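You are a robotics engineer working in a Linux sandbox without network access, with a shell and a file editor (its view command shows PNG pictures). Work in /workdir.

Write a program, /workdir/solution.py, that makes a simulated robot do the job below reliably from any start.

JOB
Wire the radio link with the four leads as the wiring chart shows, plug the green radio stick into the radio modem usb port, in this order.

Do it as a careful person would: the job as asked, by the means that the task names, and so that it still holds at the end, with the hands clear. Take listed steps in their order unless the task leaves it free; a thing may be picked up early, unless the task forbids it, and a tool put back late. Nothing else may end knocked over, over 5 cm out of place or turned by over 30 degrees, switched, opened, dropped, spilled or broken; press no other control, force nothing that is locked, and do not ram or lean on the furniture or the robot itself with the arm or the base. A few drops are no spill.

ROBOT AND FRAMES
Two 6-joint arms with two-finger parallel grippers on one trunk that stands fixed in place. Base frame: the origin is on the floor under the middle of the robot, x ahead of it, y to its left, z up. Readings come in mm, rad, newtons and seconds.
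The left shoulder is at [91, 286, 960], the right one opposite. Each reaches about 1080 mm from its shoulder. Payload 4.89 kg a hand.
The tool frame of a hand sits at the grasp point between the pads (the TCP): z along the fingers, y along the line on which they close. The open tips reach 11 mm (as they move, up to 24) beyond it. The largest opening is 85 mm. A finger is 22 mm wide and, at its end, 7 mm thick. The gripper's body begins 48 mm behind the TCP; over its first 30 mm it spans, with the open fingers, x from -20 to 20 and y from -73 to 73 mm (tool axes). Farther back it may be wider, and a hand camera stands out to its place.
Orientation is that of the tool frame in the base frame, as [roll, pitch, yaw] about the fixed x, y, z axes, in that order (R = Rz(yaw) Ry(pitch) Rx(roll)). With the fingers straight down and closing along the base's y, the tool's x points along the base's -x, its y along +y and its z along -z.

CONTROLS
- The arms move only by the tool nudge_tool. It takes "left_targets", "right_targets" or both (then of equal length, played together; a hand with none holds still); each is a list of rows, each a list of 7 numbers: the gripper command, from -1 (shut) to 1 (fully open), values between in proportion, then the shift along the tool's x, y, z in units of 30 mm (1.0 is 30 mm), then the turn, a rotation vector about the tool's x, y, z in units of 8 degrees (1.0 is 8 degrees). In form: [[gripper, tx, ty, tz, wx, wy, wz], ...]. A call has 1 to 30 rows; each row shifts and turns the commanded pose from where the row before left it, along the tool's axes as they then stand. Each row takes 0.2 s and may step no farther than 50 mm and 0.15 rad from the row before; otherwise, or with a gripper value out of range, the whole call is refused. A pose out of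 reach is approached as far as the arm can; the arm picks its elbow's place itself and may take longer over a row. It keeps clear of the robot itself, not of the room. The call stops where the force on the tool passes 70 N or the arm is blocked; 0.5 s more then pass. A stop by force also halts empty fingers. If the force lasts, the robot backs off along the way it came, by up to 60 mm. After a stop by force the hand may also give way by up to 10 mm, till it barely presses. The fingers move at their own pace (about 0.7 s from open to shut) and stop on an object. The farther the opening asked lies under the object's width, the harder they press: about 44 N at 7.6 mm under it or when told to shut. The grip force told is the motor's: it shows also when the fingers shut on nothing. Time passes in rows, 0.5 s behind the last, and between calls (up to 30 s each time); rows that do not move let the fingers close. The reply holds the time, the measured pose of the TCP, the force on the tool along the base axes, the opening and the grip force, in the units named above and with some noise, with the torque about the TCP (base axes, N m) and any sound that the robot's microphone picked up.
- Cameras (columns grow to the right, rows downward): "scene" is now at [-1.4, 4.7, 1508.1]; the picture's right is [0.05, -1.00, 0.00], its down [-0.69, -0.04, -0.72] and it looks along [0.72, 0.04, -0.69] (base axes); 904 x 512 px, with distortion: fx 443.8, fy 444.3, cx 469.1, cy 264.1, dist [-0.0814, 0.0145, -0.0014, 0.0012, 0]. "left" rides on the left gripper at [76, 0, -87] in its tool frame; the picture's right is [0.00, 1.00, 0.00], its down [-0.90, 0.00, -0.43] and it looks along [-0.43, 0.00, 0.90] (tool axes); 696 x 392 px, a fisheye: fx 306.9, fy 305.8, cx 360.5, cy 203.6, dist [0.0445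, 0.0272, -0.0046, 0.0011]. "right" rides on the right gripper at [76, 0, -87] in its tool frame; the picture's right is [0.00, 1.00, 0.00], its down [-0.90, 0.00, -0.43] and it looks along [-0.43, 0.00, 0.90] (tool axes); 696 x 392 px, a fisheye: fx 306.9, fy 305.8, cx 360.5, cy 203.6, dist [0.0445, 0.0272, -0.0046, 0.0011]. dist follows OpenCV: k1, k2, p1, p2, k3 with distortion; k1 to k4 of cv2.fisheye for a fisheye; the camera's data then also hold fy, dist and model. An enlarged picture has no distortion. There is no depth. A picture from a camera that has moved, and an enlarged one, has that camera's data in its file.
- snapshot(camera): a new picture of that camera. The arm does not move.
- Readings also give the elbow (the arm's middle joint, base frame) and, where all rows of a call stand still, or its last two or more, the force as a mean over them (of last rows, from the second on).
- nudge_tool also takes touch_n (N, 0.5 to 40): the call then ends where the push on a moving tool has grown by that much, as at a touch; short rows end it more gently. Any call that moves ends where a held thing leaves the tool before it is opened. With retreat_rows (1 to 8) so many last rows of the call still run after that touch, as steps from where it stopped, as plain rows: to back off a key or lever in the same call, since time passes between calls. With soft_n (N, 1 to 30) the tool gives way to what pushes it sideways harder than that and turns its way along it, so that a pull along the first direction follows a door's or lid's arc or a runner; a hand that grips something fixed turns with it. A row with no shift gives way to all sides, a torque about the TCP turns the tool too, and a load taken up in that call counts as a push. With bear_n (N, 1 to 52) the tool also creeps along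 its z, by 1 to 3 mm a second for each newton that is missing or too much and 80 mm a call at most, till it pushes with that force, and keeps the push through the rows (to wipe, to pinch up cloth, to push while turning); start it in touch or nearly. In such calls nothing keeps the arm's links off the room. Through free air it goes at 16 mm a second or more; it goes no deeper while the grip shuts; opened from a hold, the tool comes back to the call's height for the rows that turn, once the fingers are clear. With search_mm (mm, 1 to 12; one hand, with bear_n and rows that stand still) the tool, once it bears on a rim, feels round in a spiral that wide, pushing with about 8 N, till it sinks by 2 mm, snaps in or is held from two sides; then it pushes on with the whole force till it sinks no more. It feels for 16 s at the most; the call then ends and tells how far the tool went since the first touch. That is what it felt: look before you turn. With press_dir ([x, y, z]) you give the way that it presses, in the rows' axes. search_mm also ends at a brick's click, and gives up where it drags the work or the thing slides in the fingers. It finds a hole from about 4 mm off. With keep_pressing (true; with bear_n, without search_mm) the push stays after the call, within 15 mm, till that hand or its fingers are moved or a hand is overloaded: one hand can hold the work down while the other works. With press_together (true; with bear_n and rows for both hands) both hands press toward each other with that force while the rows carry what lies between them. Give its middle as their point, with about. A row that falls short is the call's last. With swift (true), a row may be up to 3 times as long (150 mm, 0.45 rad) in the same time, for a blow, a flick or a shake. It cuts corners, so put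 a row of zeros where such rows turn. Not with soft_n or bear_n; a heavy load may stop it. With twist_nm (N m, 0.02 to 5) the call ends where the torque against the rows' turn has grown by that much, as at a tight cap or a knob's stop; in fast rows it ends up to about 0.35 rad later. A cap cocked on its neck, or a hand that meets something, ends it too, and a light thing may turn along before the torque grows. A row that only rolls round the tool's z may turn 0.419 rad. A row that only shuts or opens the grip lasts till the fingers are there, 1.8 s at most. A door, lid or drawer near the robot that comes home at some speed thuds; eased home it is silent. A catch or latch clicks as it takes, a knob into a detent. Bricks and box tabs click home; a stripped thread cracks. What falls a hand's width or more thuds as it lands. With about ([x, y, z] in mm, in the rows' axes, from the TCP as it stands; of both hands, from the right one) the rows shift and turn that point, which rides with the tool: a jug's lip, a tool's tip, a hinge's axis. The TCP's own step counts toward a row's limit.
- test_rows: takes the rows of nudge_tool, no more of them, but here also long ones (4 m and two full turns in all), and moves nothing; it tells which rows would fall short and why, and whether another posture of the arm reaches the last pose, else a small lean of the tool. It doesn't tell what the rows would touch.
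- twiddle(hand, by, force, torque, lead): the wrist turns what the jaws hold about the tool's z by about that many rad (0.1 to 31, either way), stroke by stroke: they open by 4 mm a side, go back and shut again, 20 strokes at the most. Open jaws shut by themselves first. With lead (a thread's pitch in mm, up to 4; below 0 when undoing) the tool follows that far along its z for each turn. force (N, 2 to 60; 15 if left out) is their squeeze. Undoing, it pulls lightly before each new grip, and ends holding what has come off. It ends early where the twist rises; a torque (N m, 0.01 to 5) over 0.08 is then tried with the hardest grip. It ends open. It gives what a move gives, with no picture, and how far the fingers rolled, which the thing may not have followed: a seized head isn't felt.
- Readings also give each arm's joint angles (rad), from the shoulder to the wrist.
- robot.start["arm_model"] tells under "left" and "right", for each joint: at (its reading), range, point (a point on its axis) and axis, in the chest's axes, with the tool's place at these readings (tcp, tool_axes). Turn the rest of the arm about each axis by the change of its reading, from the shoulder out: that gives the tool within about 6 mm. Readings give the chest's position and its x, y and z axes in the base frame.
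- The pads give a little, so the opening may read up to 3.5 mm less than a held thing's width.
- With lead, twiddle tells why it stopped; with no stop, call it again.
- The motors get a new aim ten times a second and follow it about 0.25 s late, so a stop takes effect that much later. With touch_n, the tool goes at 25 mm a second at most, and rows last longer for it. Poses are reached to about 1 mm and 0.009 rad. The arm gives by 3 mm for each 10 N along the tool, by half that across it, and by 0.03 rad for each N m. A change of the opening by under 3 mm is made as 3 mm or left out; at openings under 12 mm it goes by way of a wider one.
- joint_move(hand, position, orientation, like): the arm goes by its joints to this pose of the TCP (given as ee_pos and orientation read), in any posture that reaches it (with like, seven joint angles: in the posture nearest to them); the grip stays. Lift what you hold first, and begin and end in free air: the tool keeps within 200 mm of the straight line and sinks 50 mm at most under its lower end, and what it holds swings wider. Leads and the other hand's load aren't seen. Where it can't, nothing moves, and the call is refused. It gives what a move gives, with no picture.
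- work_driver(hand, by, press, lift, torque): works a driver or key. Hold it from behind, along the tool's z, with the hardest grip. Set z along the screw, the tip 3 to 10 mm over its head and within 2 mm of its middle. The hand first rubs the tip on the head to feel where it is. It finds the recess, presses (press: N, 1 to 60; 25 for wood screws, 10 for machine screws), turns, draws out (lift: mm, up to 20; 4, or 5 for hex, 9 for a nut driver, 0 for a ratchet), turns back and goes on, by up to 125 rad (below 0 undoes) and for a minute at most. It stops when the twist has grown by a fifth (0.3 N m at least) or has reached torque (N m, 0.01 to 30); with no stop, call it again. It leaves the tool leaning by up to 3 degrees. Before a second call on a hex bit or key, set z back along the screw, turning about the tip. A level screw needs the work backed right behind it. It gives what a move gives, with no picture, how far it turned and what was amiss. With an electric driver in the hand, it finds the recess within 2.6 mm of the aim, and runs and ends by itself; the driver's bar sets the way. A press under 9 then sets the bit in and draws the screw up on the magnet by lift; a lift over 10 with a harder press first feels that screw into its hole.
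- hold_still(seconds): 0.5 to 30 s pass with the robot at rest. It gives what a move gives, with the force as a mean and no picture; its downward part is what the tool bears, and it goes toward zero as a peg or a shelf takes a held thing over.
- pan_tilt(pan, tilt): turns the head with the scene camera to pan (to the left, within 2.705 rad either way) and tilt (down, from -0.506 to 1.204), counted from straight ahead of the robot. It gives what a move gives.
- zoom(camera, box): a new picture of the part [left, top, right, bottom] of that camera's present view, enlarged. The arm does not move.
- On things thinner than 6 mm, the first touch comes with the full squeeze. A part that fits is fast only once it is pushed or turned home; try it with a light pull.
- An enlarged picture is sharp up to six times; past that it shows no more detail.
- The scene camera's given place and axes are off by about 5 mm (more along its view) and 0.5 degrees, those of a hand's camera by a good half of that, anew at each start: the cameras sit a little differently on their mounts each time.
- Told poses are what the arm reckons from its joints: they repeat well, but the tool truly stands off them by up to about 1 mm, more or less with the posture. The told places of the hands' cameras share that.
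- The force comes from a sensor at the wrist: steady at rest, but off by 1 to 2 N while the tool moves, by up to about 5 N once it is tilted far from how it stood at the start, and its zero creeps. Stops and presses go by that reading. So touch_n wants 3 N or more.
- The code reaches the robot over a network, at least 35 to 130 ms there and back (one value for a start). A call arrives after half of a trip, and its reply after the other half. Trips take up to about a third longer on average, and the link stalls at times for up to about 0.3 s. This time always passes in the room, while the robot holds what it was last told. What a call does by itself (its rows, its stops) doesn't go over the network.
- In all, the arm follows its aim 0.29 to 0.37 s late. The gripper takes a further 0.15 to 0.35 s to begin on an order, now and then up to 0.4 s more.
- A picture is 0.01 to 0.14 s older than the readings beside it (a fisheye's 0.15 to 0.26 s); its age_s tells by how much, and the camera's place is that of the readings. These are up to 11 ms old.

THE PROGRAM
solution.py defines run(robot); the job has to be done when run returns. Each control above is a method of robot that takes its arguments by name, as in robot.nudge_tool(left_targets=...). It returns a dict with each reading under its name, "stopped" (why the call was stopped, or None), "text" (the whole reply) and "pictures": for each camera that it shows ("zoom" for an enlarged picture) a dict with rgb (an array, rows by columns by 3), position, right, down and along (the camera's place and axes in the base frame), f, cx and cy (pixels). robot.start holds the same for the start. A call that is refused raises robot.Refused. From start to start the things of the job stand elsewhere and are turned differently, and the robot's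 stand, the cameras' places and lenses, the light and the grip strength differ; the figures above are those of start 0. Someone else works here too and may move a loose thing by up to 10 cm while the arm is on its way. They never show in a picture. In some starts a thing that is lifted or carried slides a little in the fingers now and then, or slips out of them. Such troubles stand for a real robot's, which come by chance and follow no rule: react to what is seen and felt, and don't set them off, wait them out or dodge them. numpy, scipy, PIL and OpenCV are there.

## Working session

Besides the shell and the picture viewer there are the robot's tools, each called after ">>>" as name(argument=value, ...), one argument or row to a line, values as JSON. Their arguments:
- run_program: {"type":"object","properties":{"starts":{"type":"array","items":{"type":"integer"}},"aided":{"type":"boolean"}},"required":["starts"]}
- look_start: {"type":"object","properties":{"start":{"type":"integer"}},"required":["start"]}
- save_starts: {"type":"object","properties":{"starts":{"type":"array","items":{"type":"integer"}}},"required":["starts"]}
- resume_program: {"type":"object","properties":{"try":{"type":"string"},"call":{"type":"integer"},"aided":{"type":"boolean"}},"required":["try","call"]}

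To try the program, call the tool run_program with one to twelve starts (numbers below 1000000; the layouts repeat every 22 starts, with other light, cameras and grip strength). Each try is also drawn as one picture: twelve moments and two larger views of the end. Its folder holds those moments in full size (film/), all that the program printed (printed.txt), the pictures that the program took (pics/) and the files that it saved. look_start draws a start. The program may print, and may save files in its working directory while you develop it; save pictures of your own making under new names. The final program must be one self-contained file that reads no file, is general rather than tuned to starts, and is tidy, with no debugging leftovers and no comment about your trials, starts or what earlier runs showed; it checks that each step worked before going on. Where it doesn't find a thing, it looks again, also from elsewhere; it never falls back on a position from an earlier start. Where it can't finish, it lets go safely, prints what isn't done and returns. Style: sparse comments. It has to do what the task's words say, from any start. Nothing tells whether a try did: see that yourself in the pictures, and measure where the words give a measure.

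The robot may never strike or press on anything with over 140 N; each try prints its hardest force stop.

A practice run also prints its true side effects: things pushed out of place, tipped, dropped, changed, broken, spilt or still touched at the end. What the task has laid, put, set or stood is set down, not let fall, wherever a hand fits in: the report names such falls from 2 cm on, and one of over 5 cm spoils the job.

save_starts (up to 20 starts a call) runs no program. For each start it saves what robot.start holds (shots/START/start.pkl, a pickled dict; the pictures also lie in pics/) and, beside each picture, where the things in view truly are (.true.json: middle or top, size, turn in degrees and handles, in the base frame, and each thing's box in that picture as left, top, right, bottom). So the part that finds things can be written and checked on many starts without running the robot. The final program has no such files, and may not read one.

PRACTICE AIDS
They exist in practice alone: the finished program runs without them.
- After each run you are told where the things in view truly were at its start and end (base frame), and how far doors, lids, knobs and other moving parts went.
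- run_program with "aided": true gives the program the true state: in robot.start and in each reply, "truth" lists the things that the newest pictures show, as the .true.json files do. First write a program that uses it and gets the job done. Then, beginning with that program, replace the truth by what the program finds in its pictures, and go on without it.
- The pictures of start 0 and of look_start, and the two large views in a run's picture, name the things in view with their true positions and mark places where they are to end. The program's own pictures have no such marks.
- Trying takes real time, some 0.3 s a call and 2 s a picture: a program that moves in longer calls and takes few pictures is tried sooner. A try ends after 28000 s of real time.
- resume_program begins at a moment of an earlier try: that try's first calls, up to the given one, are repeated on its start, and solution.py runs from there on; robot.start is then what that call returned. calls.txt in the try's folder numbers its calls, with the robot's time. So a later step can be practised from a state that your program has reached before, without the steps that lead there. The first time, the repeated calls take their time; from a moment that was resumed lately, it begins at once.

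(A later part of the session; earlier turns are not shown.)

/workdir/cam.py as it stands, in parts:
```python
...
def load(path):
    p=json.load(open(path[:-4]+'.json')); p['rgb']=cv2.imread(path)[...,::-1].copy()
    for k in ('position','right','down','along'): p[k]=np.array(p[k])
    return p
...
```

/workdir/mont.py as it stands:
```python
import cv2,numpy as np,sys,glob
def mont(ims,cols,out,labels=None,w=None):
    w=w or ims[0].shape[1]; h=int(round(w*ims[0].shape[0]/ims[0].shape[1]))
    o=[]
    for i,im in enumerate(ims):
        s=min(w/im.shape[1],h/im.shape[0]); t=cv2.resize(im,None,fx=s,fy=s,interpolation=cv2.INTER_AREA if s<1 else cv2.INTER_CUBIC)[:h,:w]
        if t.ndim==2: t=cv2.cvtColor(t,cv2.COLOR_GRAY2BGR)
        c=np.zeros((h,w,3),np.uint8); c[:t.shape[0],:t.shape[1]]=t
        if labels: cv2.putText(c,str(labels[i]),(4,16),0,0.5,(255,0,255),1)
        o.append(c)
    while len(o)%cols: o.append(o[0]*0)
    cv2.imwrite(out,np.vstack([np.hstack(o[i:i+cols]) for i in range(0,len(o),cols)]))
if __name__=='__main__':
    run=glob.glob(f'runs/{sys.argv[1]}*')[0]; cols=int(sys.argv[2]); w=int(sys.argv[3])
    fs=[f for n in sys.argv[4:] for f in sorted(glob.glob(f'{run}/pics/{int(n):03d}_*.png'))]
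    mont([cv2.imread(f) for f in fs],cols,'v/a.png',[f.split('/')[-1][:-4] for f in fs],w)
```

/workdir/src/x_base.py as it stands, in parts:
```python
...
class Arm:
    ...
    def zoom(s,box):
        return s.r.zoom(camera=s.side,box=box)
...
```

>>> run_program(
  starts=[126,2216,111,113,114,118,120,123,125,128,130,131],
)

```text
start 126: the program ran to its end; ended at 846 s after 414 calls; force stops 0; side effects: none; picture: runs/043_start126/film.png
truly, at the start (base frame, mm): blue network lead middle [709.0, 378.0, 743.0]; blue network plug middle [821.0, 416.0, 747.0], turned -98.0 degrees; blue network plug middle [807.0, 313.0, 747.0], turned -98.0 degrees; red trigger lead middle [733.0, 79.0, 743.0]; red trigger plug middle [782.0, 186.0, 747.0], turned -50.0 degrees; red trigger plug middle [849.0, 106.0, 747.0], turned -50.0 degrees; black power lead middle [699.0, -44.0, 743.0]; black power plug middle [779.0, 33.0, 747.0], turned -66.0 degrees; black power plug middle [821.0, -62.0, 747.0], turned -66.0 degrees; yellow network lead middle [638.0, -162.0, 743.0]; yellow network plug middle [733.0, -91.0, 747.0], turned -80.0 degrees; yellow network plug middle [752.0, -194.0, 747.0], turned -80.0 degrees; green radio stick middle [912.0, 448.0, 748.0], turned -94.0 degrees
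truly, at the end (base frame, mm): blue network lead middle [776.0, -13.0, 765.0]; blue network plug middle [881.0, 42.0, 780.0], turned -90.0 degrees; blue network plug middle [881.0, -68.0, 780.0], turned -90.0 degrees; red trigger lead middle [776.0, -149.0, 761.0]; red trigger plug middle [881.0, -112.0, 780.0], turned -90.0 degrees; red trigger plug middle [881.0, -186.0, 780.0], turned -90.0 degrees; black power lead middle [778.0, 320.0, 761.0]; black power plug middle [879.0, 338.0, 780.0], turned -90.0 degrees; black power plug middle [879.0, 268.0, 780.0], turned -90.0 degrees; yellow network lead middle [777.0, 134.0, 761.0]; yellow network plug middle [880.0, 186.0, 780.0], turned -90.0 degrees; yellow network plug middle [881.0, 82.0, 780.0], turned -90.0 degrees; green radio stick middle [865.0, 227.0, 780.0], turned -90.0 degrees; radio modem usb port middle [901.0, 227.0, 780.0], turned -90.0 degrees
truly, parts that move: top tool drawer unit drawer slides from 0 (shut) to 405 (open) mm: 0 at the start, 0 to 0 on the way, 0 at the end
Setback: the green plug is not where it was seen

start 2216: the program ran to its end; ended at 858 s after 422 calls; force stops 0; side effects: none; picture: runs/043_start2216/film.png
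truly, at the start (base frame, mm): blue network lead middle [709.0, 378.0, 743.0]; blue network plug middle [822.0, 415.0, 747.0], turned -98.0 degrees; blue network plug middle [807.0, 312.0, 747.0], turned -98.0 degrees; red trigger lead middle [733.0, 78.0, 743.0]; red trigger plug middle [783.0, 186.0, 747.0], turned -50.0 degrees; red trigger plug middle [849.0, 106.0, 747.0], turned -50.0 degrees; black power lead middle [699.0, -44.0, 743.0]; black power plug middle [779.0, 32.0, 747.0], turned -66.0 degrees; black power plug middle [821.0, -63.0, 747.0], turned -66.0 degrees; yellow network lead middle [638.0, -162.0, 743.0]; yellow network plug middle [733.0, -92.0, 747.0], turned -80.0 degrees; yellow network plug middle [752.0, -194.0, 747.0], turned -80.0 degrees; green radio stick middle [913.0, 448.0, 748.0], turned -94.0 degrees
truly, at the end (base frame, mm): blue network lead middle [787.0, -16.0, 792.0]; blue network plug middle [880.0, 41.0, 780.0], turned -90.0 degrees; blue network plug middle [880.0, -68.0, 780.0], turned -90.0 degrees; red trigger lead middle [776.0, -149.0, 761.0]; red trigger plug middle [881.0, -112.0, 780.0], turned -90.0 degrees; red trigger plug middle [881.0, -186.0, 780.0], turned -90.0 degrees; black power lead middle [778.0, 319.0, 761.0]; black power plug middle [879.0, 338.0, 780.0], turned -90.0 degrees; black power plug middle [879.0, 268.0, 780.0], turned -90.0 degrees; yellow network lead middle [777.0, 134.0, 761.0]; yellow network plug middle [881.0, 186.0, 780.0], turned -90.0 degrees; yellow network plug middle [880.0, 81.0, 780.0], turned -90.0 degrees; green radio stick middle [865.0, 227.0, 780.0], turned -90.0 degrees; radio modem usb port middle [901.0, 227.0, 780.0], turned -90.0 degrees
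truly, parts that move: top tool drawer unit drawer slides from 0 (shut) to 405 (open) mm: 0 at the start, 0 to 0 on the way, 0 at the end
Setback: the green plug is not where it was seen

start 111: the program ran to its end; ended at 937 s after 435 calls; force stops 0; side effects: none; picture: runs/043_start111/film.png
truly, at the start (base frame, mm): blue network lead middle [815.0, 469.0, 743.0]; blue network plug middle [922.0, 419.0, 747.0], turned -141.0 degrees; blue network plug middle [842.0, 354.0, 747.0], turned -141.0 degrees; red trigger lead middle [579.0, 304.0, 745.0]; red trigger plug middle [694.0, 276.0, 747.0], turned -130.0 degrees; red trigger plug middle [628.0, 196.0, 748.0], turned -130.0 degrees; black power lead middle [611.0, 262.0, 743.0]; black power plug middle [702.0, 187.0, 747.0], turned -156.0 degrees; black power plug middle [606.0, 146.0, 747.0], turned -154.0 degrees; yellow network lead middle [362.0, 102.0, 743.0]; yellow network plug middle [477.0, 73.0, 747.0], turned -130.0 degrees; yellow network plug middle [410.0, -6.0, 747.0], turned -130.0 degrees; green radio stick middle [1040.0, 305.0, 748.0], turned -133.0 degrees
truly, at the end (base frame, mm): blue network lead middle [540.0, 148.0, 761.0]; blue network plug middle [652.0, 114.0, 780.0], turned -135.0 degrees; blue network plug middle [574.0, 36.0, 780.0], turned -135.0 degrees; red trigger lead middle [444.0, 53.0, 761.0]; red trigger plug middle [544.0, 5.0, 780.0], turned -135.0 degrees; red trigger plug middle [491.0, -47.0, 780.0], turned -135.0 degrees; black power lead middle [764.0, 372.0, 761.0]; black power plug middle [860.0, 325.0, 780.0], turned -135.0 degrees; black power plug middle [811.0, 275.0, 780.0], turned -135.0 degrees; yellow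 network lead middle [644.0, 253.0, 765.0]; yellow network plug middle [754.0, 216.0, 780.0], turned -135.0 degrees; yellow network plug middle [681.0, 143.0, 780.0], turned -135.0 degrees; green radio stick middle [772.0, 257.0, 781.0], turned -135.0 degrees; radio modem usb port middle [798.0, 231.0, 780.0], turned -135.0 degrees
truly, parts that move: top tool drawer unit drawer slides from 0 (shut) to 405 (open) mm: 0 at the start, 0 to 0 on the way, 0 at the end

start 113: the program ran to its end; ended at 842 s after 410 calls; force stops 0; side effects: none; picture: runs/043_start113/film.png
truly, at the start (base frame, mm): blue network lead middle [670.0, 279.0, 743.0]; blue network plug middle [788.0, 263.0, 747.0], turned -124.0 degrees; blue network plug middle [730.0, 177.0, 747.0], turned -124.0 degrees; red trigger lead middle [713.0, 134.0, 748.0]; red trigger plug middle [814.0, 189.0, 747.0], turned -85.0 degrees; red trigger plug middle [823.0, 86.0, 747.0], turned -85.0 degrees; black power lead middle [719.0, 46.0, 743.0]; black power plug middle [834.0, 25.0, 747.0], turned -126.0 degrees; black power plug middle [772.0, -59.0, 747.0], turned -126.0 degrees; yellow network lead middle [611.0, -198.0, 743.0]; yellow network plug middle [694.0, -113.0, 747.0], turned -71.0 degrees; yellow network plug middle [729.0, -211.0, 747.0], turned -71.0 degrees; green radio stick middle [876.0, 489.0, 748.0], turned -75.0 degrees
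truly, at the end (base frame, mm): blue network lead middle [777.0, -14.0, 763.0]; blue network plug middle [880.0, 41.0, 780.0], turned -90.0 degrees; blue network plug middle [880.0, -68.0, 780.0], turned -90.0 degrees; red trigger lead middle [778.0, -144.0, 764.0]; red trigger plug middle [881.0, -112.0, 780.0], turned -90.0 degrees; red trigger plug middle [881.0, -186.0, 780.0], turned -90.0 degrees; black power lead middle [776.0, 304.0, 761.0]; black power plug middle [879.0, 338.0, 780.0], turned -90.0 degrees; black power plug middle [879.0, 268.0, 780.0], turned -90.0 degrees; yellow network lead middle [777.0, 134.0, 761.0]; yellow network plug middle [881.0, 185.0, 780.0], turned -90.0 degrees; yellow network plug middle [881.0, 81.0, 780.0], turned -90.0 degrees; green radio stick middle [865.0, 227.0, 780.0], turned -90.0 degrees; radio modem usb port middle [901.0, 227.0, 780.0], turned -90.0 degrees
truly, parts that move: top tool drawer unit drawer slides from 0 (shut) to 405 (open) mm: 0 at the start, 0 to 0 on the way, 0 at the end

start 114: the program ran to its end; ended at 859 s after 428 calls; force stops 0; side effects: none; picture: runs/043_start114/film.png
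truly, at the start (base frame, mm): blue network lead middle [686.0, 190.0, 745.0]; blue network plug middle [770.0, 271.0, 747.0], turned -69.0 degrees; blue network plug middle [805.0, 175.0, 747.0], turned -75.0 degrees; red trigger lead middle [701.0, 178.0, 743.0]; red trigger plug middle [812.0, 229.0, 747.0], turned -91.0 degrees; red trigger plug middle [802.0, 121.0, 747.0], turned -88.0 degrees; black power lead middle [695.0, -64.0, 743.0]; black power plug middle [772.0, 24.0, 747.0], turned -68.0 degrees; black power plug middle [812.0, -72.0, 747.0], turned -68.0 degrees; yellow network lead middle [614.0, -74.0, 743.0]; yellow network plug middle [726.0, -33.0, 748.0], turned -95.0 degrees; yellow network plug middle [714.0, -136.0, 747.0], turned -96.0 degrees; green radio stick middle [918.0, 484.0, 748.0], turned -71.0 degrees
truly, at the end (base frame, mm): blue network lead middle [777.0, -20.0, 760.0]; blue network plug middle [880.0, 41.0, 780.0], turned -90.0 degrees; blue network plug middle [880.0, -68.0, 780.0], turned -90.0 degrees; red trigger lead middle [776.0, -149.0, 761.0]; red trigger plug middle [881.0, -112.0, 780.0], turned -90.0 degrees; red trigger plug middle [881.0, -186.0, 780.0], turned -90.0 degrees; black power lead middle [776.0, 303.0, 761.0]; black power plug middle [879.0, 338.0, 780.0], turned -90.0 degrees; black power plug middle [879.0, 268.0, 780.0], turned -90.0 degrees; yellow network lead middle [777.0, 134.0, 761.0]; yellow network plug middle [880.0, 186.0, 780.0], turned -90.0 degrees; yellow network plug middle [880.0, 81.0, 780.0], turned -90.0 degrees; green radio stick middle [865.0, 227.0, 780.0], turned -90.0 degrees; radio modem usb port middle [901.0, 227.0, 780.0], turned -90.0 degrees
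truly, parts that move: top tool drawer unit drawer slides from 0 (shut) to 405 (open) mm: 0 at the start, 0 to 0 on the way, 0 at the end

start 118: the program ran to its end; ended at 749 s after 374 calls; force stops 0; side effects: none; picture: runs/043_start118/film.png
truly, at the start (base frame, mm): blue network lead middle [696.0, 268.0, 743.0]; blue network plug middle [816.0, 272.0, 747.0], turned -113.0 degrees; blue network plug middle [767.0, 172.0, 747.0], turned -116.0 degrees; red trigger lead middle [709.0, 165.0, 745.0]; red trigger plug middle [816.0, 217.0, 747.0], turned -90.0 degrees; red trigger plug middle [816.0, 113.0, 747.0], turned -90.0 degrees; black power lead middle [727.0, -50.0, 743.0]; black power plug middle [793.0, 46.0, 747.0], turned -60.0 degrees; black power plug middle [844.0, -44.0, 747.0], turned -60.0 degrees; yellow network lead middle [673.0, -122.0, 745.0]; yellow network plug middle [791.0, -114.0, 747.0], turned -113.0 degrees; yellow network plug middle [751.0, -211.0, 747.0], turned -112.0 degrees; green radio stick middle [859.0, 481.0, 748.0], turned -117.0 degrees
truly, at the end (base frame, mm): blue network lead middle [777.0, -14.0, 762.0]; blue network plug middle [880.0, 41.0, 780.0], turned -90.0 degrees; blue network plug middle [880.0, -68.0, 780.0], turned -90.0 degrees; red trigger lead middle [776.0, -149.0, 761.0]; red trigger plug middle [881.0, -112.0, 780.0], turned -90.0 degrees; red trigger plug middle [881.0, -186.0, 780.0], turned -90.0 degrees; black power lead middle [776.0, 303.0, 761.0]; black power plug middle [879.0, 338.0, 780.0], turned -90.0 degrees; black power plug middle [879.0, 268.0, 780.0], turned -90.0 degrees; yellow network lead middle [777.0, 134.0, 761.0]; yellow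 network plug middle [881.0, 186.0, 780.0], turned -90.0 degrees; yellow network plug middle [880.0, 81.0, 781.0], turned -90.0 degrees; green radio stick middle [865.0, 227.0, 780.0], turned -90.0 degrees; radio modem usb port middle [901.0, 227.0, 780.0], turned -90.0 degrees
truly, parts that move: top tool drawer unit drawer slides from 0 (shut) to 405 (open) mm: 0 at the start, 0 to 0 on the way, 0 at the end

start 120: the program ran to its end; ended at 957 s after 472 calls; force stops 0; side effects: none; picture: runs/043_start120/film.png
truly, at the start (base frame, mm): blue network lead middle [611.0, 254.0, 743.0]; blue network plug middle [729.0, 266.0, 747.0], turned -111.0 degrees; blue network plug middle [692.0, 168.0, 747.0], turned -111.0 degrees; red trigger lead middle [706.0, 140.0, 743.0]; red trigger plug middle [815.0, 187.0, 747.0], turned -93.0 degrees; red trigger plug middle [810.0, 83.0, 747.0], turned -93.0 degrees; black power lead middle [679.0, 12.0, 743.0]; black power plug middle [795.0, 28.0, 747.0], turned -108.0 degrees; black power plug middle [762.0, -70.0, 747.0], turned -108.0 degrees; yellow network lead middle [737.0, -252.0, 743.0]; yellow network plug middle [817.0, -165.0, 747.0], turned -69.0 degrees; yellow network plug middle [855.0, -262.0, 747.0], turned -69.0 degrees; green radio stick middle [1028.0, 411.0, 748.0], turned -107.0 degrees; yellow cleaning cloth middle [819.0, 708.0, 851.0], its own corners [[948.0, 849.0, 851.0], [688.0, 839.0, 851.0], [695.0, 576.0, 851.0], [954.0, 586.0, 852.0]], 100% lying open
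truly, at the end (base frame, mm): blue network lead middle [777.0, -14.0, 764.0]; blue network plug middle [881.0, 41.0, 780.0], turned -90.0 degrees; blue network plug middle [880.0, -68.0, 780.0], turned -90.0 degrees; red trigger lead middle [776.0, -149.0, 761.0]; red trigger plug middle [881.0, -112.0, 780.0], turned -90.0 degrees; red trigger plug middle [881.0, -186.0, 780.0], turned -90.0 degrees; black power lead middle [776.0, 303.0, 761.0]; black power plug middle [879.0, 338.0, 780.0], turned -90.0 degrees; black power plug middle [879.0, 268.0, 780.0], turned -90.0 degrees; yellow network lead middle [777.0, 133.0, 761.0]; yellow network plug middle [881.0, 185.0, 780.0], turned -90.0 degrees; yellow network plug middle [881.0, 81.0, 780.0], turned -90.0 degrees; green radio stick middle [865.0, 226.0, 780.0], turned -90.0 degrees; radio modem usb port middle [901.0, 227.0, 780.0], turned -90.0 degrees
truly, parts that move: top tool drawer unit drawer slides from 0 (shut) to 405 (open) mm: 0 at the start, 0 to 0 on the way, 0 at the end; second tool drawer unit drawer slides from 0 (shut) to 405 (open) mm: 0 at the start, 0 to 0 on the way, 0 at the end
Setback: the green plug was caught or lost on its way

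start 123: the program ran to its end; ended at 937 s after 465 calls; force stops 0; side effects: none; picture: runs/043_start123/film.png
truly, at the start (base frame, mm): blue network lead middle [611.0, 277.0, 743.0]; blue network plug middle [711.0, 340.0, 747.0], turned -84.0 degrees; blue network plug middle [722.0, 236.0, 747.0], turned -84.0 degrees; red trigger lead middle [709.0, 293.0, 752.0]; red trigger plug middle [806.0, 359.0, 747.0], turned -83.0 degrees; red trigger plug middle [819.0, 256.0, 747.0], turned -83.0 degrees; black power lead middle [641.0, 61.0, 743.0]; black power plug middle [744.0, 117.0, 747.0], turned -88.0 degrees; black power plug middle [748.0, 13.0, 747.0], turned -88.0 degrees; yellow network lead middle [720.0, -119.0, 743.0]; yellow network plug middle [815.0, -47.0, 747.0], turned -79.0 degrees; yellow network plug middle [835.0, -149.0, 747.0], turned -79.0 degrees; green radio stick middle [1027.0, 497.0, 748.0], turned -102.0 degrees
truly, at the end (base frame, mm): blue network lead middle [777.0, 36.0, 761.0]; blue network plug middle [881.0, 91.0, 780.0], turned -90.0 degrees; blue network plug middle [880.0, -18.0, 780.0], turned -90.0 degrees; red trigger lead middle [776.0, -102.0, 773.0]; red trigger plug middle [881.0, -62.0, 780.0], turned -90.0 degrees; red trigger plug middle [881.0, -136.0, 780.0], turned -90.0 degrees; black power lead middle [777.0, 362.0, 761.0]; black power plug middle [879.0, 388.0, 780.0], turned -90.0 degrees; black power plug middle [879.0, 318.0, 780.0], turned -90.0 degrees; yellow network lead middle [777.0, 184.0, 761.0]; yellow network plug middle [881.0, 235.0, 780.0], turned -90.0 degrees; yellow network plug middle [881.0, 131.0, 780.0], turned -90.0 degrees; green radio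 stick middle [865.0, 277.0, 780.0], turned -90.0 degrees; radio modem usb port middle [901.0, 277.0, 780.0], turned -90.0 degrees
truly, parts that move: top tool drawer unit drawer slides from 0 (shut) to 405 (open) mm: 0 at the start, 0 to 0 on the way, 0 at the end
Setback: the fingers did not close cleanly on the green plug

start 125: the program ran to its end; ended at 858 s after 420 calls; force stops 0; side effects: none; picture: runs/043_start125/film.png
truly, at the start (base frame, mm): blue network lead middle [700.0, 333.0, 743.0]; blue network plug middle [805.0, 388.0, 747.0], turned -88.0 degrees; blue network plug middle [808.0, 284.0, 747.0], turned -88.0 degrees; red trigger lead middle [730.0, 0.0, 743.0]; red trigger plug middle [809.0, 92.0, 747.0], turned -62.0 degrees; red trigger plug middle [845.0, -5.0, 747.0], turned -66.0 degrees; black power lead middle [632.0, 2.0, 744.0]; black power plug middle [725.0, 72.0, 747.0], turned -80.0 degrees; black power plug middle [745.0, -33.0, 748.0], turned -81.0 degrees; yellow network lead middle [664.0, -206.0, 743.0]; yellow network plug middle [728.0, -106.0, 747.0], turned -58.0 degrees; yellow network plug middle [782.0, -194.0, 747.0], turned -58.0 degrees; green radio stick middle [938.0, 437.0, 748.0], turned -104.0 degrees; yellow cleaning cloth middle [819.0, 708.0, 851.0], its own corners [[948.0, 849.0, 851.0], [688.0, 839.0, 851.0], [695.0, 576.0, 851.0], [954.0, 586.0, 852.0]], 100% lying open
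truly, at the end (base frame, mm): blue network lead middle [777.0, -14.0, 763.0]; blue network plug middle [880.0, 41.0, 780.0], turned -90.0 degrees; blue network plug middle [880.0, -68.0, 780.0], turned -90.0 degrees; red trigger lead middle [776.0, -149.0, 761.0]; red trigger plug middle [881.0, -112.0, 780.0], turned -90.0 degrees; red trigger plug middle [881.0, -186.0, 780.0], turned -90.0 degrees; black power lead middle [777.0, 310.0, 761.0]; black power plug middle [879.0, 338.0, 780.0], turned -90.0 degrees; black power plug middle [879.0, 268.0, 780.0], turned -90.0 degrees; yellow network lead middle [777.0, 134.0, 761.0]; yellow network plug middle [880.0, 185.0, 780.0], turned -90.0 degrees; yellow network plug middle [880.0, 81.0, 780.0], turned -90.0 degrees; green radio stick middle [865.0, 226.0, 780.0], turned -90.0 degrees; radio modem usb port middle [901.0, 227.0, 780.0], turned -90.0 degrees
truly, parts that move: top tool drawer unit drawer slides from 0 (shut) to 405 (open) mm: 0 at the start, 0 to 0 on the way, 0 at the end

start 128: the program ran to its end; ended at 908 s after 438 calls; force stops 0; side effects: none; picture: runs/043_start128/film.png
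truly, at the start (base frame, mm): blue network lead middle [797.0, 491.0, 743.0]; blue network plug middle [860.0, 391.0, 747.0], turned -174.0 degrees; blue network plug middle [757.0, 379.0, 747.0], turned -174.0 degrees; red trigger lead middle [595.0, 317.0, 745.0]; red trigger plug middle [706.0, 270.0, 747.0], turned -140.0 degrees; red trigger plug middle [625.0, 204.0, 747.0], turned -135.0 degrees; black power lead middle [526.0, 254.0, 743.0]; black power plug middle [644.0, 256.0, 747.0], turned -117.0 degrees; black power plug middle [597.0, 161.0, 747.0], turned -116.0 degrees; yellow network lead middle [394.0, 120.0, 743.0]; yellow network plug middle [461.0, 22.0, 747.0], turned -172.0 degrees; yellow network plug middle [358.0, 7.0, 747.0], turned -172.0 degrees; green radio stick middle [1036.0, 343.0, 748.0], turned -152.0 degrees
truly, at the end (base frame, mm): blue network lead middle [540.0, 148.0, 761.0]; blue network plug middle [652.0, 114.0, 780.0], turned -135.0 degrees; blue network plug middle [574.0, 36.0, 780.0], turned -135.0 degrees; red trigger lead middle [444.0, 53.0, 761.0]; red trigger plug middle [544.0, 5.0, 780.0], turned -135.0 degrees; red trigger plug middle [491.0, -47.0, 780.0], turned -135.0 degrees; black power lead middle [760.0, 369.0, 761.0]; black power plug middle [860.0, 325.0, 780.0], turned -135.0 degrees; black power plug middle [811.0, 275.0, 780.0], turned -135.0 degrees; yellow network lead middle [644.0, 253.0, 761.0]; yellow network plug middle [754.0, 216.0, 780.0], turned -135.0 degrees; yellow network plug middle [680.0, 142.0, 780.0], turned -135.0 degrees; green radio stick middle [772.0, 256.0, 780.0], turned -135.0 degrees; radio modem usb port middle [798.0, 231.0, 780.0], turned -135.0 degrees
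truly, parts that move: top tool drawer unit drawer slides from 0 (shut) to 405 (open) mm: 0 at the start, 0 to 0 on the way, 0 at the end
Setback: the black lead was caught or lost as it was lifted

start 130: the program ran to its end; ended at 850 s after 429 calls; force stops 0; side effects: none; picture: runs/043_start130/film.png
truly, at the start (base frame, mm): blue network lead middle [630.0, 480.0, 743.0]; blue network plug middle [748.0, 463.0, 747.0], turned -124.0 degrees; blue network plug middle [688.0, 377.0, 748.0], turned -124.0 degrees; red trigger lead middle [686.0, 393.0, 743.0]; red trigger plug middle [779.0, 320.0, 747.0], turned -154.0 degrees; red trigger plug middle [686.0, 274.0, 747.0], turned -154.0 degrees; black power lead middle [547.0, 236.0, 743.0]; black power plug middle [621.0, 146.0, 747.0], turned -167.0 degrees; black power plug middle [520.0, 122.0, 747.0], turned -167.0 degrees; yellow network lead middle [346.0, 92.0, 743.0]; yellow network plug middle [454.0, 45.0, 747.0], turned -139.0 degrees; yellow network plug middle [375.0, -23.0, 747.0], turned -139.0 degrees
truly, at the end (base frame, mm): blue network lead middle [539.0, 148.0, 766.0]; blue network plug middle [652.0, 114.0, 780.0], turned -135.0 degrees; blue network plug middle [574.0, 36.0, 780.0], turned -135.0 degrees; red trigger lead middle [444.0, 52.0, 761.0]; red trigger plug middle [544.0, 5.0, 780.0], turned -135.0 degrees; red trigger plug middle [491.0, -47.0, 780.0], turned -135.0 degrees; black power lead middle [764.0, 373.0, 761.0]; black power plug middle [860.0, 325.0, 780.0], turned -135.0 degrees; black power plug middle [811.0, 275.0, 780.0], turned -135.0 degrees; yellow network lead middle [644.0, 253.0, 761.0]; yellow network plug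 middle [754.0, 216.0, 780.0], turned -135.0 degrees; yellow network plug middle [680.0, 142.0, 780.0], turned -135.0 degrees; green radio stick middle [772.0, 256.0, 780.0], turned -135.0 degrees; radio modem usb port middle [798.0, 231.0, 780.0], turned -135.0 degrees
truly, parts that move: top tool drawer unit drawer slides from 0 (shut) to 405 (open) mm: 0 at the start, 0 to 0 on the way, 0 at the end; second tool drawer unit drawer slides from 0 (shut) to 405 (open) mm: 0 at the start, 0 to 0 on the way, 0 at the end

start 131: the program ran to its end; ended at 769 s after 388 calls; force stops 0; side effects: none; picture: runs/043_start131/film.png
truly, at the start (base frame, mm): blue network lead middle [710.0, 384.0, 743.0]; blue network plug middle [826.0, 360.0, 747.0], turned -128.0 degrees; blue network plug middle [762.0, 278.0, 747.0], turned -128.0 degrees; red trigger lead middle [731.0, 22.0, 745.0]; red trigger plug middle [822.0, 98.0, 747.0], turned -76.0 degrees; red trigger plug middle [848.0, -3.0, 747.0], turned -76.0 degrees; black power lead middle [734.0, 1.0, 743.0]; black power plug middle [838.0, 48.0, 747.0], turned -93.0 degrees; black power plug middle [839.0, -56.0, 747.0], turned -92.0 degrees; yellow network lead middle [652.0, -151.0, 743.0]; yellow network plug middle [769.0, -128.0, 747.0], turned -105.0 degrees; yellow network plug middle [742.0, -229.0, 747.0], turned -104.0 degrees; green radio stick middle [881.0, 436.0, 748.0], turned -73.0 degrees
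truly, at the end (base frame, mm): blue network lead middle [777.0, -13.0, 761.0]; blue network plug middle [881.0, 41.0, 780.0], turned -90.0 degrees; blue network plug middle [880.0, -68.0, 780.0], turned -90.0 degrees; red trigger lead middle [777.0, -151.0, 760.0]; red trigger plug middle [881.0, -112.0, 780.0], turned -90.0 degrees; red trigger plug middle [881.0, -186.0, 780.0], turned -90.0 degrees; black power lead middle [776.0, 304.0, 761.0]; black power plug middle [879.0, 338.0, 780.0], turned -90.0 degrees; black power plug middle [879.0, 268.0, 780.0], turned -90.0 degrees; yellow network lead middle [777.0, 134.0, 761.0]; yellow network plug middle [881.0, 185.0, 780.0], turned -90.0 degrees; yellow network plug middle [881.0, 81.0, 780.0], turned -90.0 degrees; green radio stick middle [865.0, 226.0, 780.0], turned -90.0 degrees; radio modem usb port middle [901.0, 227.0, 780.0], turned -90.0 degrees
truly, parts that move: top tool drawer unit drawer slides from 0 (shut) to 405 (open) mm: 0 at the start, 0 to 0 on the way, 0 at the end
```

```bash
cd /workdir && cat > seq.py <<'E'
# seq.py RUN : pictures of a run with time-less labels (S = scene zoom, h = hand)
import sys,glob,json,os
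for name in sys.argv[1:]:
    fs=sorted(glob.glob(f'runs/{name}/pics/*zoom.json'),key=lambda f:int(os.path.basename(f).split('_')[0]))
    print(name,' '.join(('S' if json.load(open(f))['position'][2]>1400 else '')+os.path.basename(f).split('_')[0] for f in fs))
E
python3 seq.py 043_start126 043_start120 043_start128 043_start123 | cut -c1-900
```

```text
043_start126 S005 S006 S007 S036 S037 S039 044 S057 S058 S059 063 S077 S078 S079 083 S095 S096 S097 101 S113 S114 S115 119 S131 S132 S133 136 S148 S149 S150 152 154 162 164 166 S176 S177 S178 180 182 189 192 194 S203 S204 S205 208 210 217 219 221 S231 S232 S233 235 242 245 247 S256 S257 S258 262 S274 S275 S276 278 286 288 290 S299 S300 S301 304 311 313 315 S324 S325 S326 329 336 338 340 S349 S350 S351 354 361 363 365 375 378 380 382 384 387 389 391 S393 S394 S395 397 400 409 S411 S412 S413 415 422 425 427 428 430 438 440 442 444 446 450 452 454 458
043_start120 S005 S006 S007 S036 S037 S038 043 S056 S057 S058 062 S074 S075 S076 081 S093 S094 S095 099 S111 S112 S113 116 S129 S130 S131 134 S146 S147 S148 151 S162 S163 S164 168 S179 S180 S181 185 S196 S197 S198 201 207 209 211 S221 S222 S223 225 227 234 236 239 S248 S249 S250 252 254 262 264 266 S275 S276 S277 280 287 289 291 S300 S301 S302 305 312 314 316 S325 S326 S327 330 337 339 341 S350 S351 S352 355 362 364 366 S375 S376 S377 379 387 389 391 401 403 405 407 409 413 415 417 S419 S420 S421 425 432 439 441 443 445 447 450 452 454 457 458 S460 S461 S462 467 475 477 484 487 489 497 499 501 503 505 509 511 513 516
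043_start128 S005 S006 S007 S036 S037 S038 042 S056 S057 S058 063 S076 S077 S078 082 S094 S095 S096 100 S110 S111 S112 116 S128 S129 S130 133 S145 S146 S147 151 S163 S164 S165 168 S179 S180 S181 184 186 193 195 197 S207 S208 S209 211 213 221 223 225 S234 S235 S236 239 241 248 250 252 S262 S263 S264 266 273 275 277 S287 S288 S289 292 S304 S305 S306 309 S321 S322 S323 326 333 335 337 338 340 S349 S350 S351 354 361 363 365 S374 S375 S376 378 386 388 390 S398 S399 S400 402 410 412 414 421 423 425 427 429 431 433 435 S438 S439 S440 445 452 454 456 465 467 469 471 473 475 477 479 481
043_start123 S005 S006 S007 S036 S037 S038 043 S058 S059 S060 064 S076 S077 S078 082 S095 S096 S097 101 S113 S114 S115 119 S131 S132 S133 136 S147 S148 S149 153 S164 S165 S166 169 171 178 180 182 183 185 S195 S196 S197 199 207 209 211 S221 S222 S223 225 227 234 236 239 S248 S249 S250 252 260 262 264 S273 S274 S275 279 S290 S291 S292 295 S307 S308 S309 311 318 321 323 S332 S333 S334 336 338 345 348 350 S359 S360 S361 363 370 372 375 S384 S385 S386 388 395 397 399 410 412 414 416 418 421 423 425 S427 S428 S429 434 S444 S445 S446 450 452 462 471 478 481 483 491 493 495 497 499 503 505 507 510
```

```bash
cd /workdir && python3 - <<'E'
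import cv2,glob
from mont import mont
sel=[(126,n) for n in (395,397,400,409,413)]+[(120,n) for n in (421,447,454,457,462)]+[(128,n) for n in (96,95,100,111,112)]+[(123,n) for n in (429,434,446,450,471)]
fs=[glob.glob(f'runs/043_start{s}/pics/{n:03d}_*.png')[0] for s,n in sel]
ims=[cv2.imread(f) for f in fs]
ims=[cv2.copyMakeBorder(i,0,max(i.shape[1]-i.shape[0],0)*0,0,0,0) for i in ims]
import numpy as np
ims=[np.zeros((700,700,3),np.uint8)]+ims
from mont import mont
o=[]
for im,(s,n) in zip(ims[1:],sel):
    if im.shape[1]>im.shape[0]*1.2: im=im[:,(im.shape[1]-im.shape[0])//2:][:,:im.shape[0]]
    o.append(im)
mont(o,5,'v/a.png',[f'{s}:{n}' for s,n in sel],340)
E
```

```text
(no output)
```

View /workdir/v/a.png

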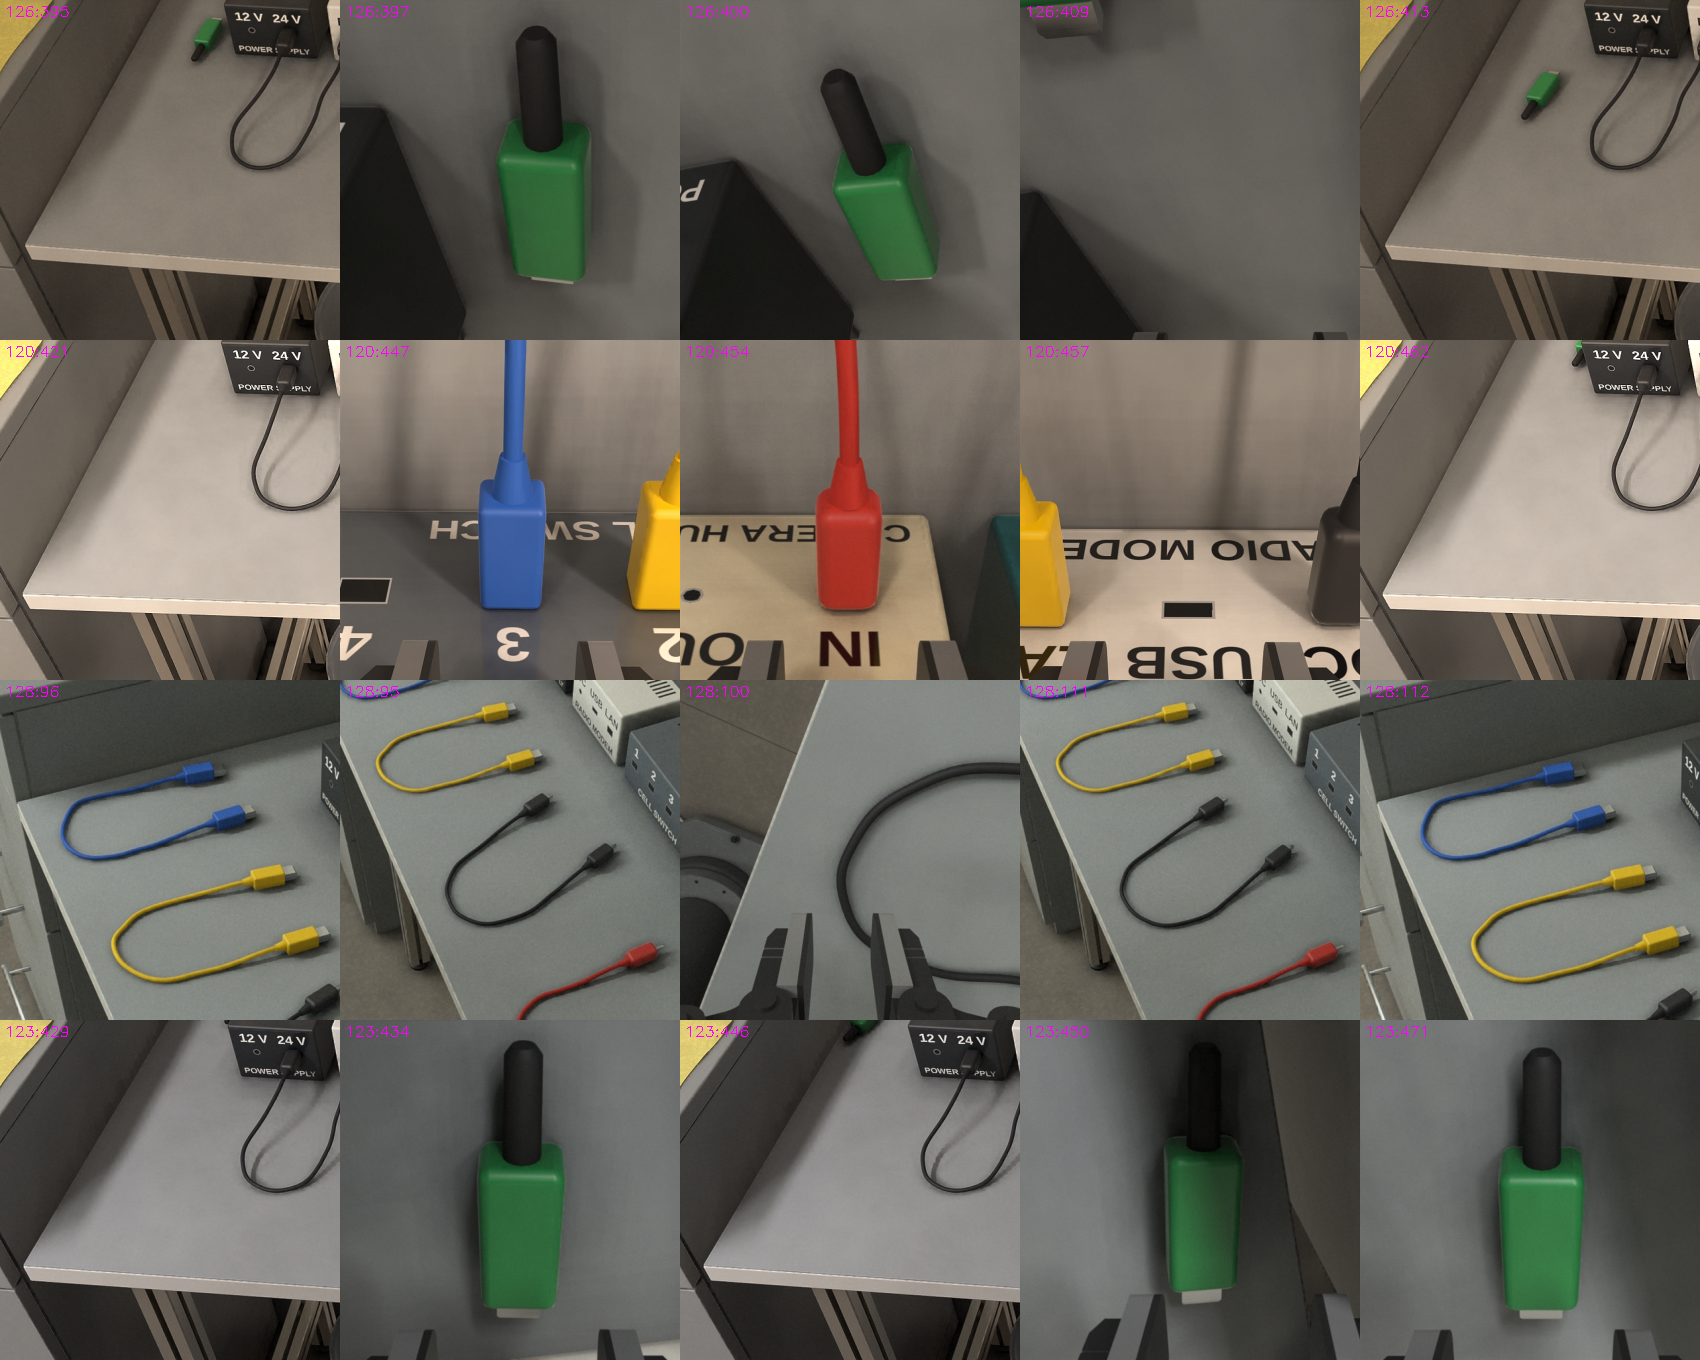

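```bash
cd /workdir && python3 - <<'E'
import glob,os,re
def calls_for(run,pics):
    L=[l.split() for l in open(f'runs/{run}/calls.txt')]
    fs=sorted({int(os.path.basename(f).split('_')[0]) for f in glob.glob(f'runs/{run}/pics/*.png')})[1:]
    cs=[i for i,l in enumerate(L) if l[-1] in('zoom','snapshot')]
    m=dict(zip(fs,cs))
    print(run,len(fs),len(cs),[' '.join(l) for l in L[m[pics[0]]:m[pics[1]]+1]])
calls_for('043_start120',(432,441)); calls_for('043_start128',(100,110)); calls_for('043_start123',(434,444)); calls_for('043_start126',(400,409))
E
python3 mont.py 043_start120 4 400 425 432 439 467
```

```text
043_start120 151 151 ['390 805.8 s zoom', '391 811.4 s nudge_tool', '392 812.7 s nudge_tool', '393 813.9 s nudge_tool', '394 815.4 s nudge_tool', '395 817.5 s nudge_tool', '396 817.5 s zoom', '397 819.2 s nudge_tool', '398 819.3 s zoom']
043_start128 140 140 ['79 206.4 s zoom', '80 207.6 s nudge_tool', '81 209.3 s nudge_tool', '82 210.8 s nudge_tool', '83 211.6 s nudge_tool', '84 212.5 s nudge_tool', '85 214.0 s nudge_tool', '86 215.5 s nudge_tool', '87 220.5 s nudge_tool', '88 220.6 s zoom']
043_start123 144 144 ['390 804.7 s zoom', '391 805.9 s nudge_tool', '392 806.7 s nudge_tool', '393 808.2 s nudge_tool', '394 809.5 s nudge_tool', '395 810.5 s nudge_tool', '396 811.8 s nudge_tool', '397 813.0 s nudge_tool', '398 814.4 s nudge_tool', '399 818.9 s nudge_tool', '400 819.0 s zoom']
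043_start126 133 133 ['357 748.6 s zoom', '358 751.7 s nudge_tool', '359 752.6 s nudge_tool', '360 754.3 s nudge_tool', '361 755.7 s nudge_tool', '362 757.0 s nudge_tool', '363 758.4 s nudge_tool', '364 760.0 s nudge_tool', '365 761.7 s nudge_tool', '366 761.8 s zoom']
```

View /workdir/v/a.png

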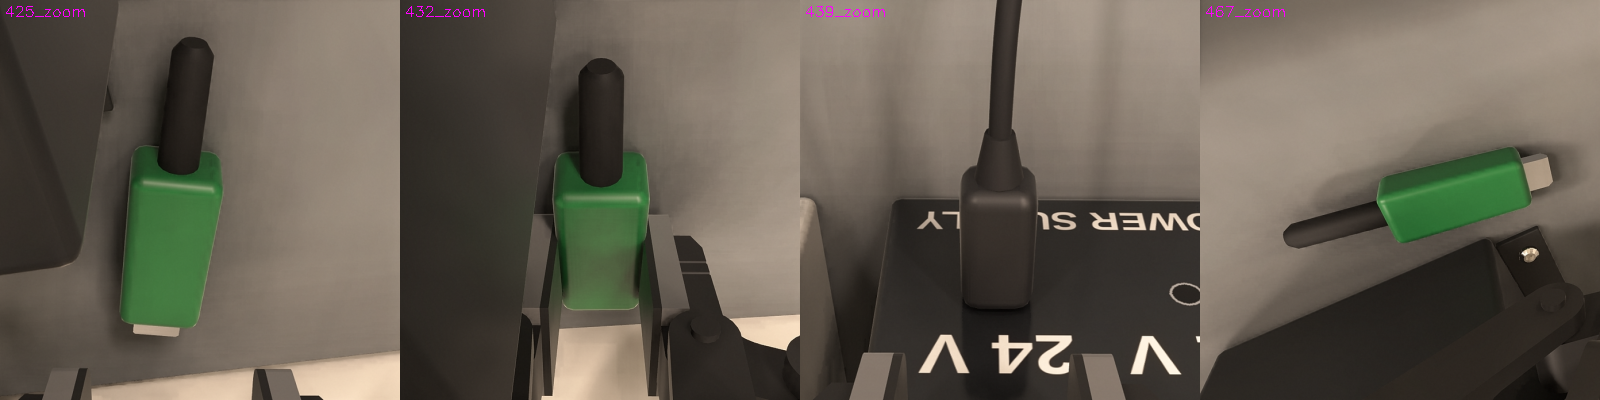

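```bash
cd /workdir && cat > solution.py <<'E'
def run(robot):
    print(robot.start["stopped"])
    for k in ("left_ee_pos", "left_wrist_force", "left_finger_gap", "right_ee_pos", "right_wrist_force", "right_finger_gap"):
        print(k, robot.start[k])
    print([l for l in robot.start["text"].split("\n") if "heard" in l])
    robot.hold_still(seconds=1)
E
```

```text
(no output)
```

>>> resume_program(
  try="043_start128",
  call=84,
)

```text
start 128: the program ran to its end; ended at 214 s after 1 calls; force stops 0; side effects: rl black lead is still touched; picture: runs/044_start128/film.png
truly, at the start (base frame, mm): blue network lead middle [797.0, 491.0, 743.0]; blue network plug middle [860.0, 391.0, 747.0], turned -174.0 degrees; blue network plug middle [757.0, 379.0, 747.0], turned -174.0 degrees; red trigger lead middle [595.0, 317.0, 745.0]; red trigger plug middle [706.0, 270.0, 747.0], turned -140.0 degrees; red trigger plug middle [625.0, 204.0, 747.0], turned -135.0 degrees; black power lead middle [526.0, 254.0, 743.0]; black power plug middle [644.0, 256.0, 747.0], turned -117.0 degrees; black power plug middle [597.0, 161.0, 747.0], turned -116.0 degrees; yellow network lead middle [394.0, 120.0, 743.0]; yellow network plug middle [461.0, 22.0, 747.0], turned -172.0 degrees; yellow network plug middle [358.0, 7.0, 747.0], turned -172.0 degrees; green radio stick middle [1036.0, 343.0, 748.0], turned -152.0 degrees
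truly, at the end (base frame, mm): blue network lead middle [805.0, 544.0, 743.0]; blue network plug middle [909.0, 498.0, 747.0], turned -140.0 degrees; blue network plug middle [851.0, 437.0, 747.0], turned -132.0 degrees; red trigger lead middle [373.0, 114.0, 743.0]; red trigger plug middle [488.0, 79.0, 747.0], turned -132.0 degrees; red trigger plug middle [415.0, 5.0, 747.0], turned -132.0 degrees; black power lead middle [522.0, 257.0, 743.0]; black power plug middle [636.0, 259.0, 747.0], turned -118.0 degrees; black power plug middle [594.0, 163.0, 747.0], turned -114.0 degrees; yellow network lead middle [673.0, 411.0, 743.0]; yellow network plug middle [780.0, 363.0, 747.0], turned -141.0 degrees; yellow network plug middle [708.0, 300.0, 747.0], turned -135.0 degrees; green radio stick middle [1036.0, 343.0, 748.0], turned -152.0 degrees
truly, parts that move: top tool drawer unit drawer slides from 0 (shut) to 405 (open) mm: 0 at the start, 0 to 0 on the way, 0 at the end; second tool drawer unit drawer slides from 0 (shut) to 405 (open) mm: 0 at the start, 0 to 0 on the way, 0 at the end
None
left_ee_pos [468.7, 278.7, 765.0]
left_wrist_force [0.6, -1.8, 0.9]
left_finger_gap 3.6
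right_ee_pos [338.8, -142.2, 1130.6]
right_wrist_force [-0.1, -0.6, -0.2]
right_finger_gap 85.1
[]
```

>>> resume_program(
  try="043_start120",
  call=391,
)

```text
start 120: the program ran to its end; ended at 813 s after 1 calls; force stops 0; side effects: rl stick is still touched; picture: runs/045_start120/film.png
truly, at the start (base frame, mm): blue network lead middle [611.0, 254.0, 743.0]; blue network plug middle [729.0, 266.0, 747.0], turned -111.0 degrees; blue network plug middle [692.0, 168.0, 747.0], turned -111.0 degrees; red trigger lead middle [706.0, 140.0, 743.0]; red trigger plug middle [815.0, 187.0, 747.0], turned -93.0 degrees; red trigger plug middle [810.0, 83.0, 747.0], turned -93.0 degrees; black power lead middle [679.0, 12.0, 743.0]; black power plug middle [795.0, 28.0, 747.0], turned -108.0 degrees; black power plug middle [762.0, -70.0, 747.0], turned -108.0 degrees; yellow network lead middle [737.0, -252.0, 743.0]; yellow network plug middle [817.0, -165.0, 747.0], turned -69.0 degrees; yellow network plug middle [855.0, -262.0, 747.0], turned -69.0 degrees; green radio stick middle [1028.0, 411.0, 748.0], turned -107.0 degrees; yellow cleaning cloth middle [819.0, 708.0, 851.0], its own corners [[948.0, 849.0, 851.0], [688.0, 839.0, 851.0], [695.0, 576.0, 851.0], [954.0, 586.0, 852.0]], 100% lying open
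truly, at the end (base frame, mm): blue network lead middle [777.0, -14.0, 764.0]; blue network plug middle [881.0, 41.0, 780.0], turned -90.0 degrees; blue network plug middle [880.0, -68.0, 780.0], turned -90.0 degrees; red trigger lead middle [776.0, -149.0, 761.0]; red trigger plug middle [881.0, -112.0, 780.0], turned -90.0 degrees; red trigger plug middle [881.0, -186.0, 780.0], turned -90.0 degrees; black power lead middle [776.0, 303.0, 761.0]; black power plug middle [879.0, 338.0, 780.0], turned -90.0 degrees; black power plug middle [879.0, 268.0, 780.0], turned -90.0 degrees; yellow network lead middle [777.0, 133.0, 761.0]; yellow network plug middle [881.0, 185.0, 780.0], turned -90.0 degrees; yellow network plug middle [881.0, 81.0, 780.0], turned -90.0 degrees; green radio stick middle [977.0, 434.0, 790.0], turned -97.0 degrees; radio modem usb port middle [901.0, 227.0, 780.0], turned -90.0 degrees; used battery box middle [1035.0, 680.0, 900.0], turned 180.0 degrees; yellow cleaning cloth middle [819.0, 708.0, 851.0], its own corners [[948.0, 849.0, 851.0], [688.0, 839.0, 851.0], [695.0, 576.0, 851.0], [954.0, 586.0, 852.0]], 100% lying open
truly, parts that move: top tool drawer unit drawer slides from 0 (shut) to 405 (open) mm: 0 at the start, 0 to 0 on the way, 0 at the end; second tool drawer unit drawer slides from 0 (shut) to 405 (open) mm: 0 at the start, 0 to 0 on the way, 0 at the end
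stopped in row 8 (left hand): the force on the tool changed by as much as was asked; the commanded pose now lies on the row's line, as far along as the tool got
left_ee_pos [985.0, 432.7, 809.4]
left_wrist_force [-1.1, 1.5, -0.1]
left_finger_gap 20.1
right_ee_pos [447.4, -489.0, 1129.2]
right_wrist_force [0.1, 0.1, 0.0]
right_finger_gap 26.7
[]
```

```bash
cd /workdir && cp old/final_043.py solution.py
```

```text
(no output)
```

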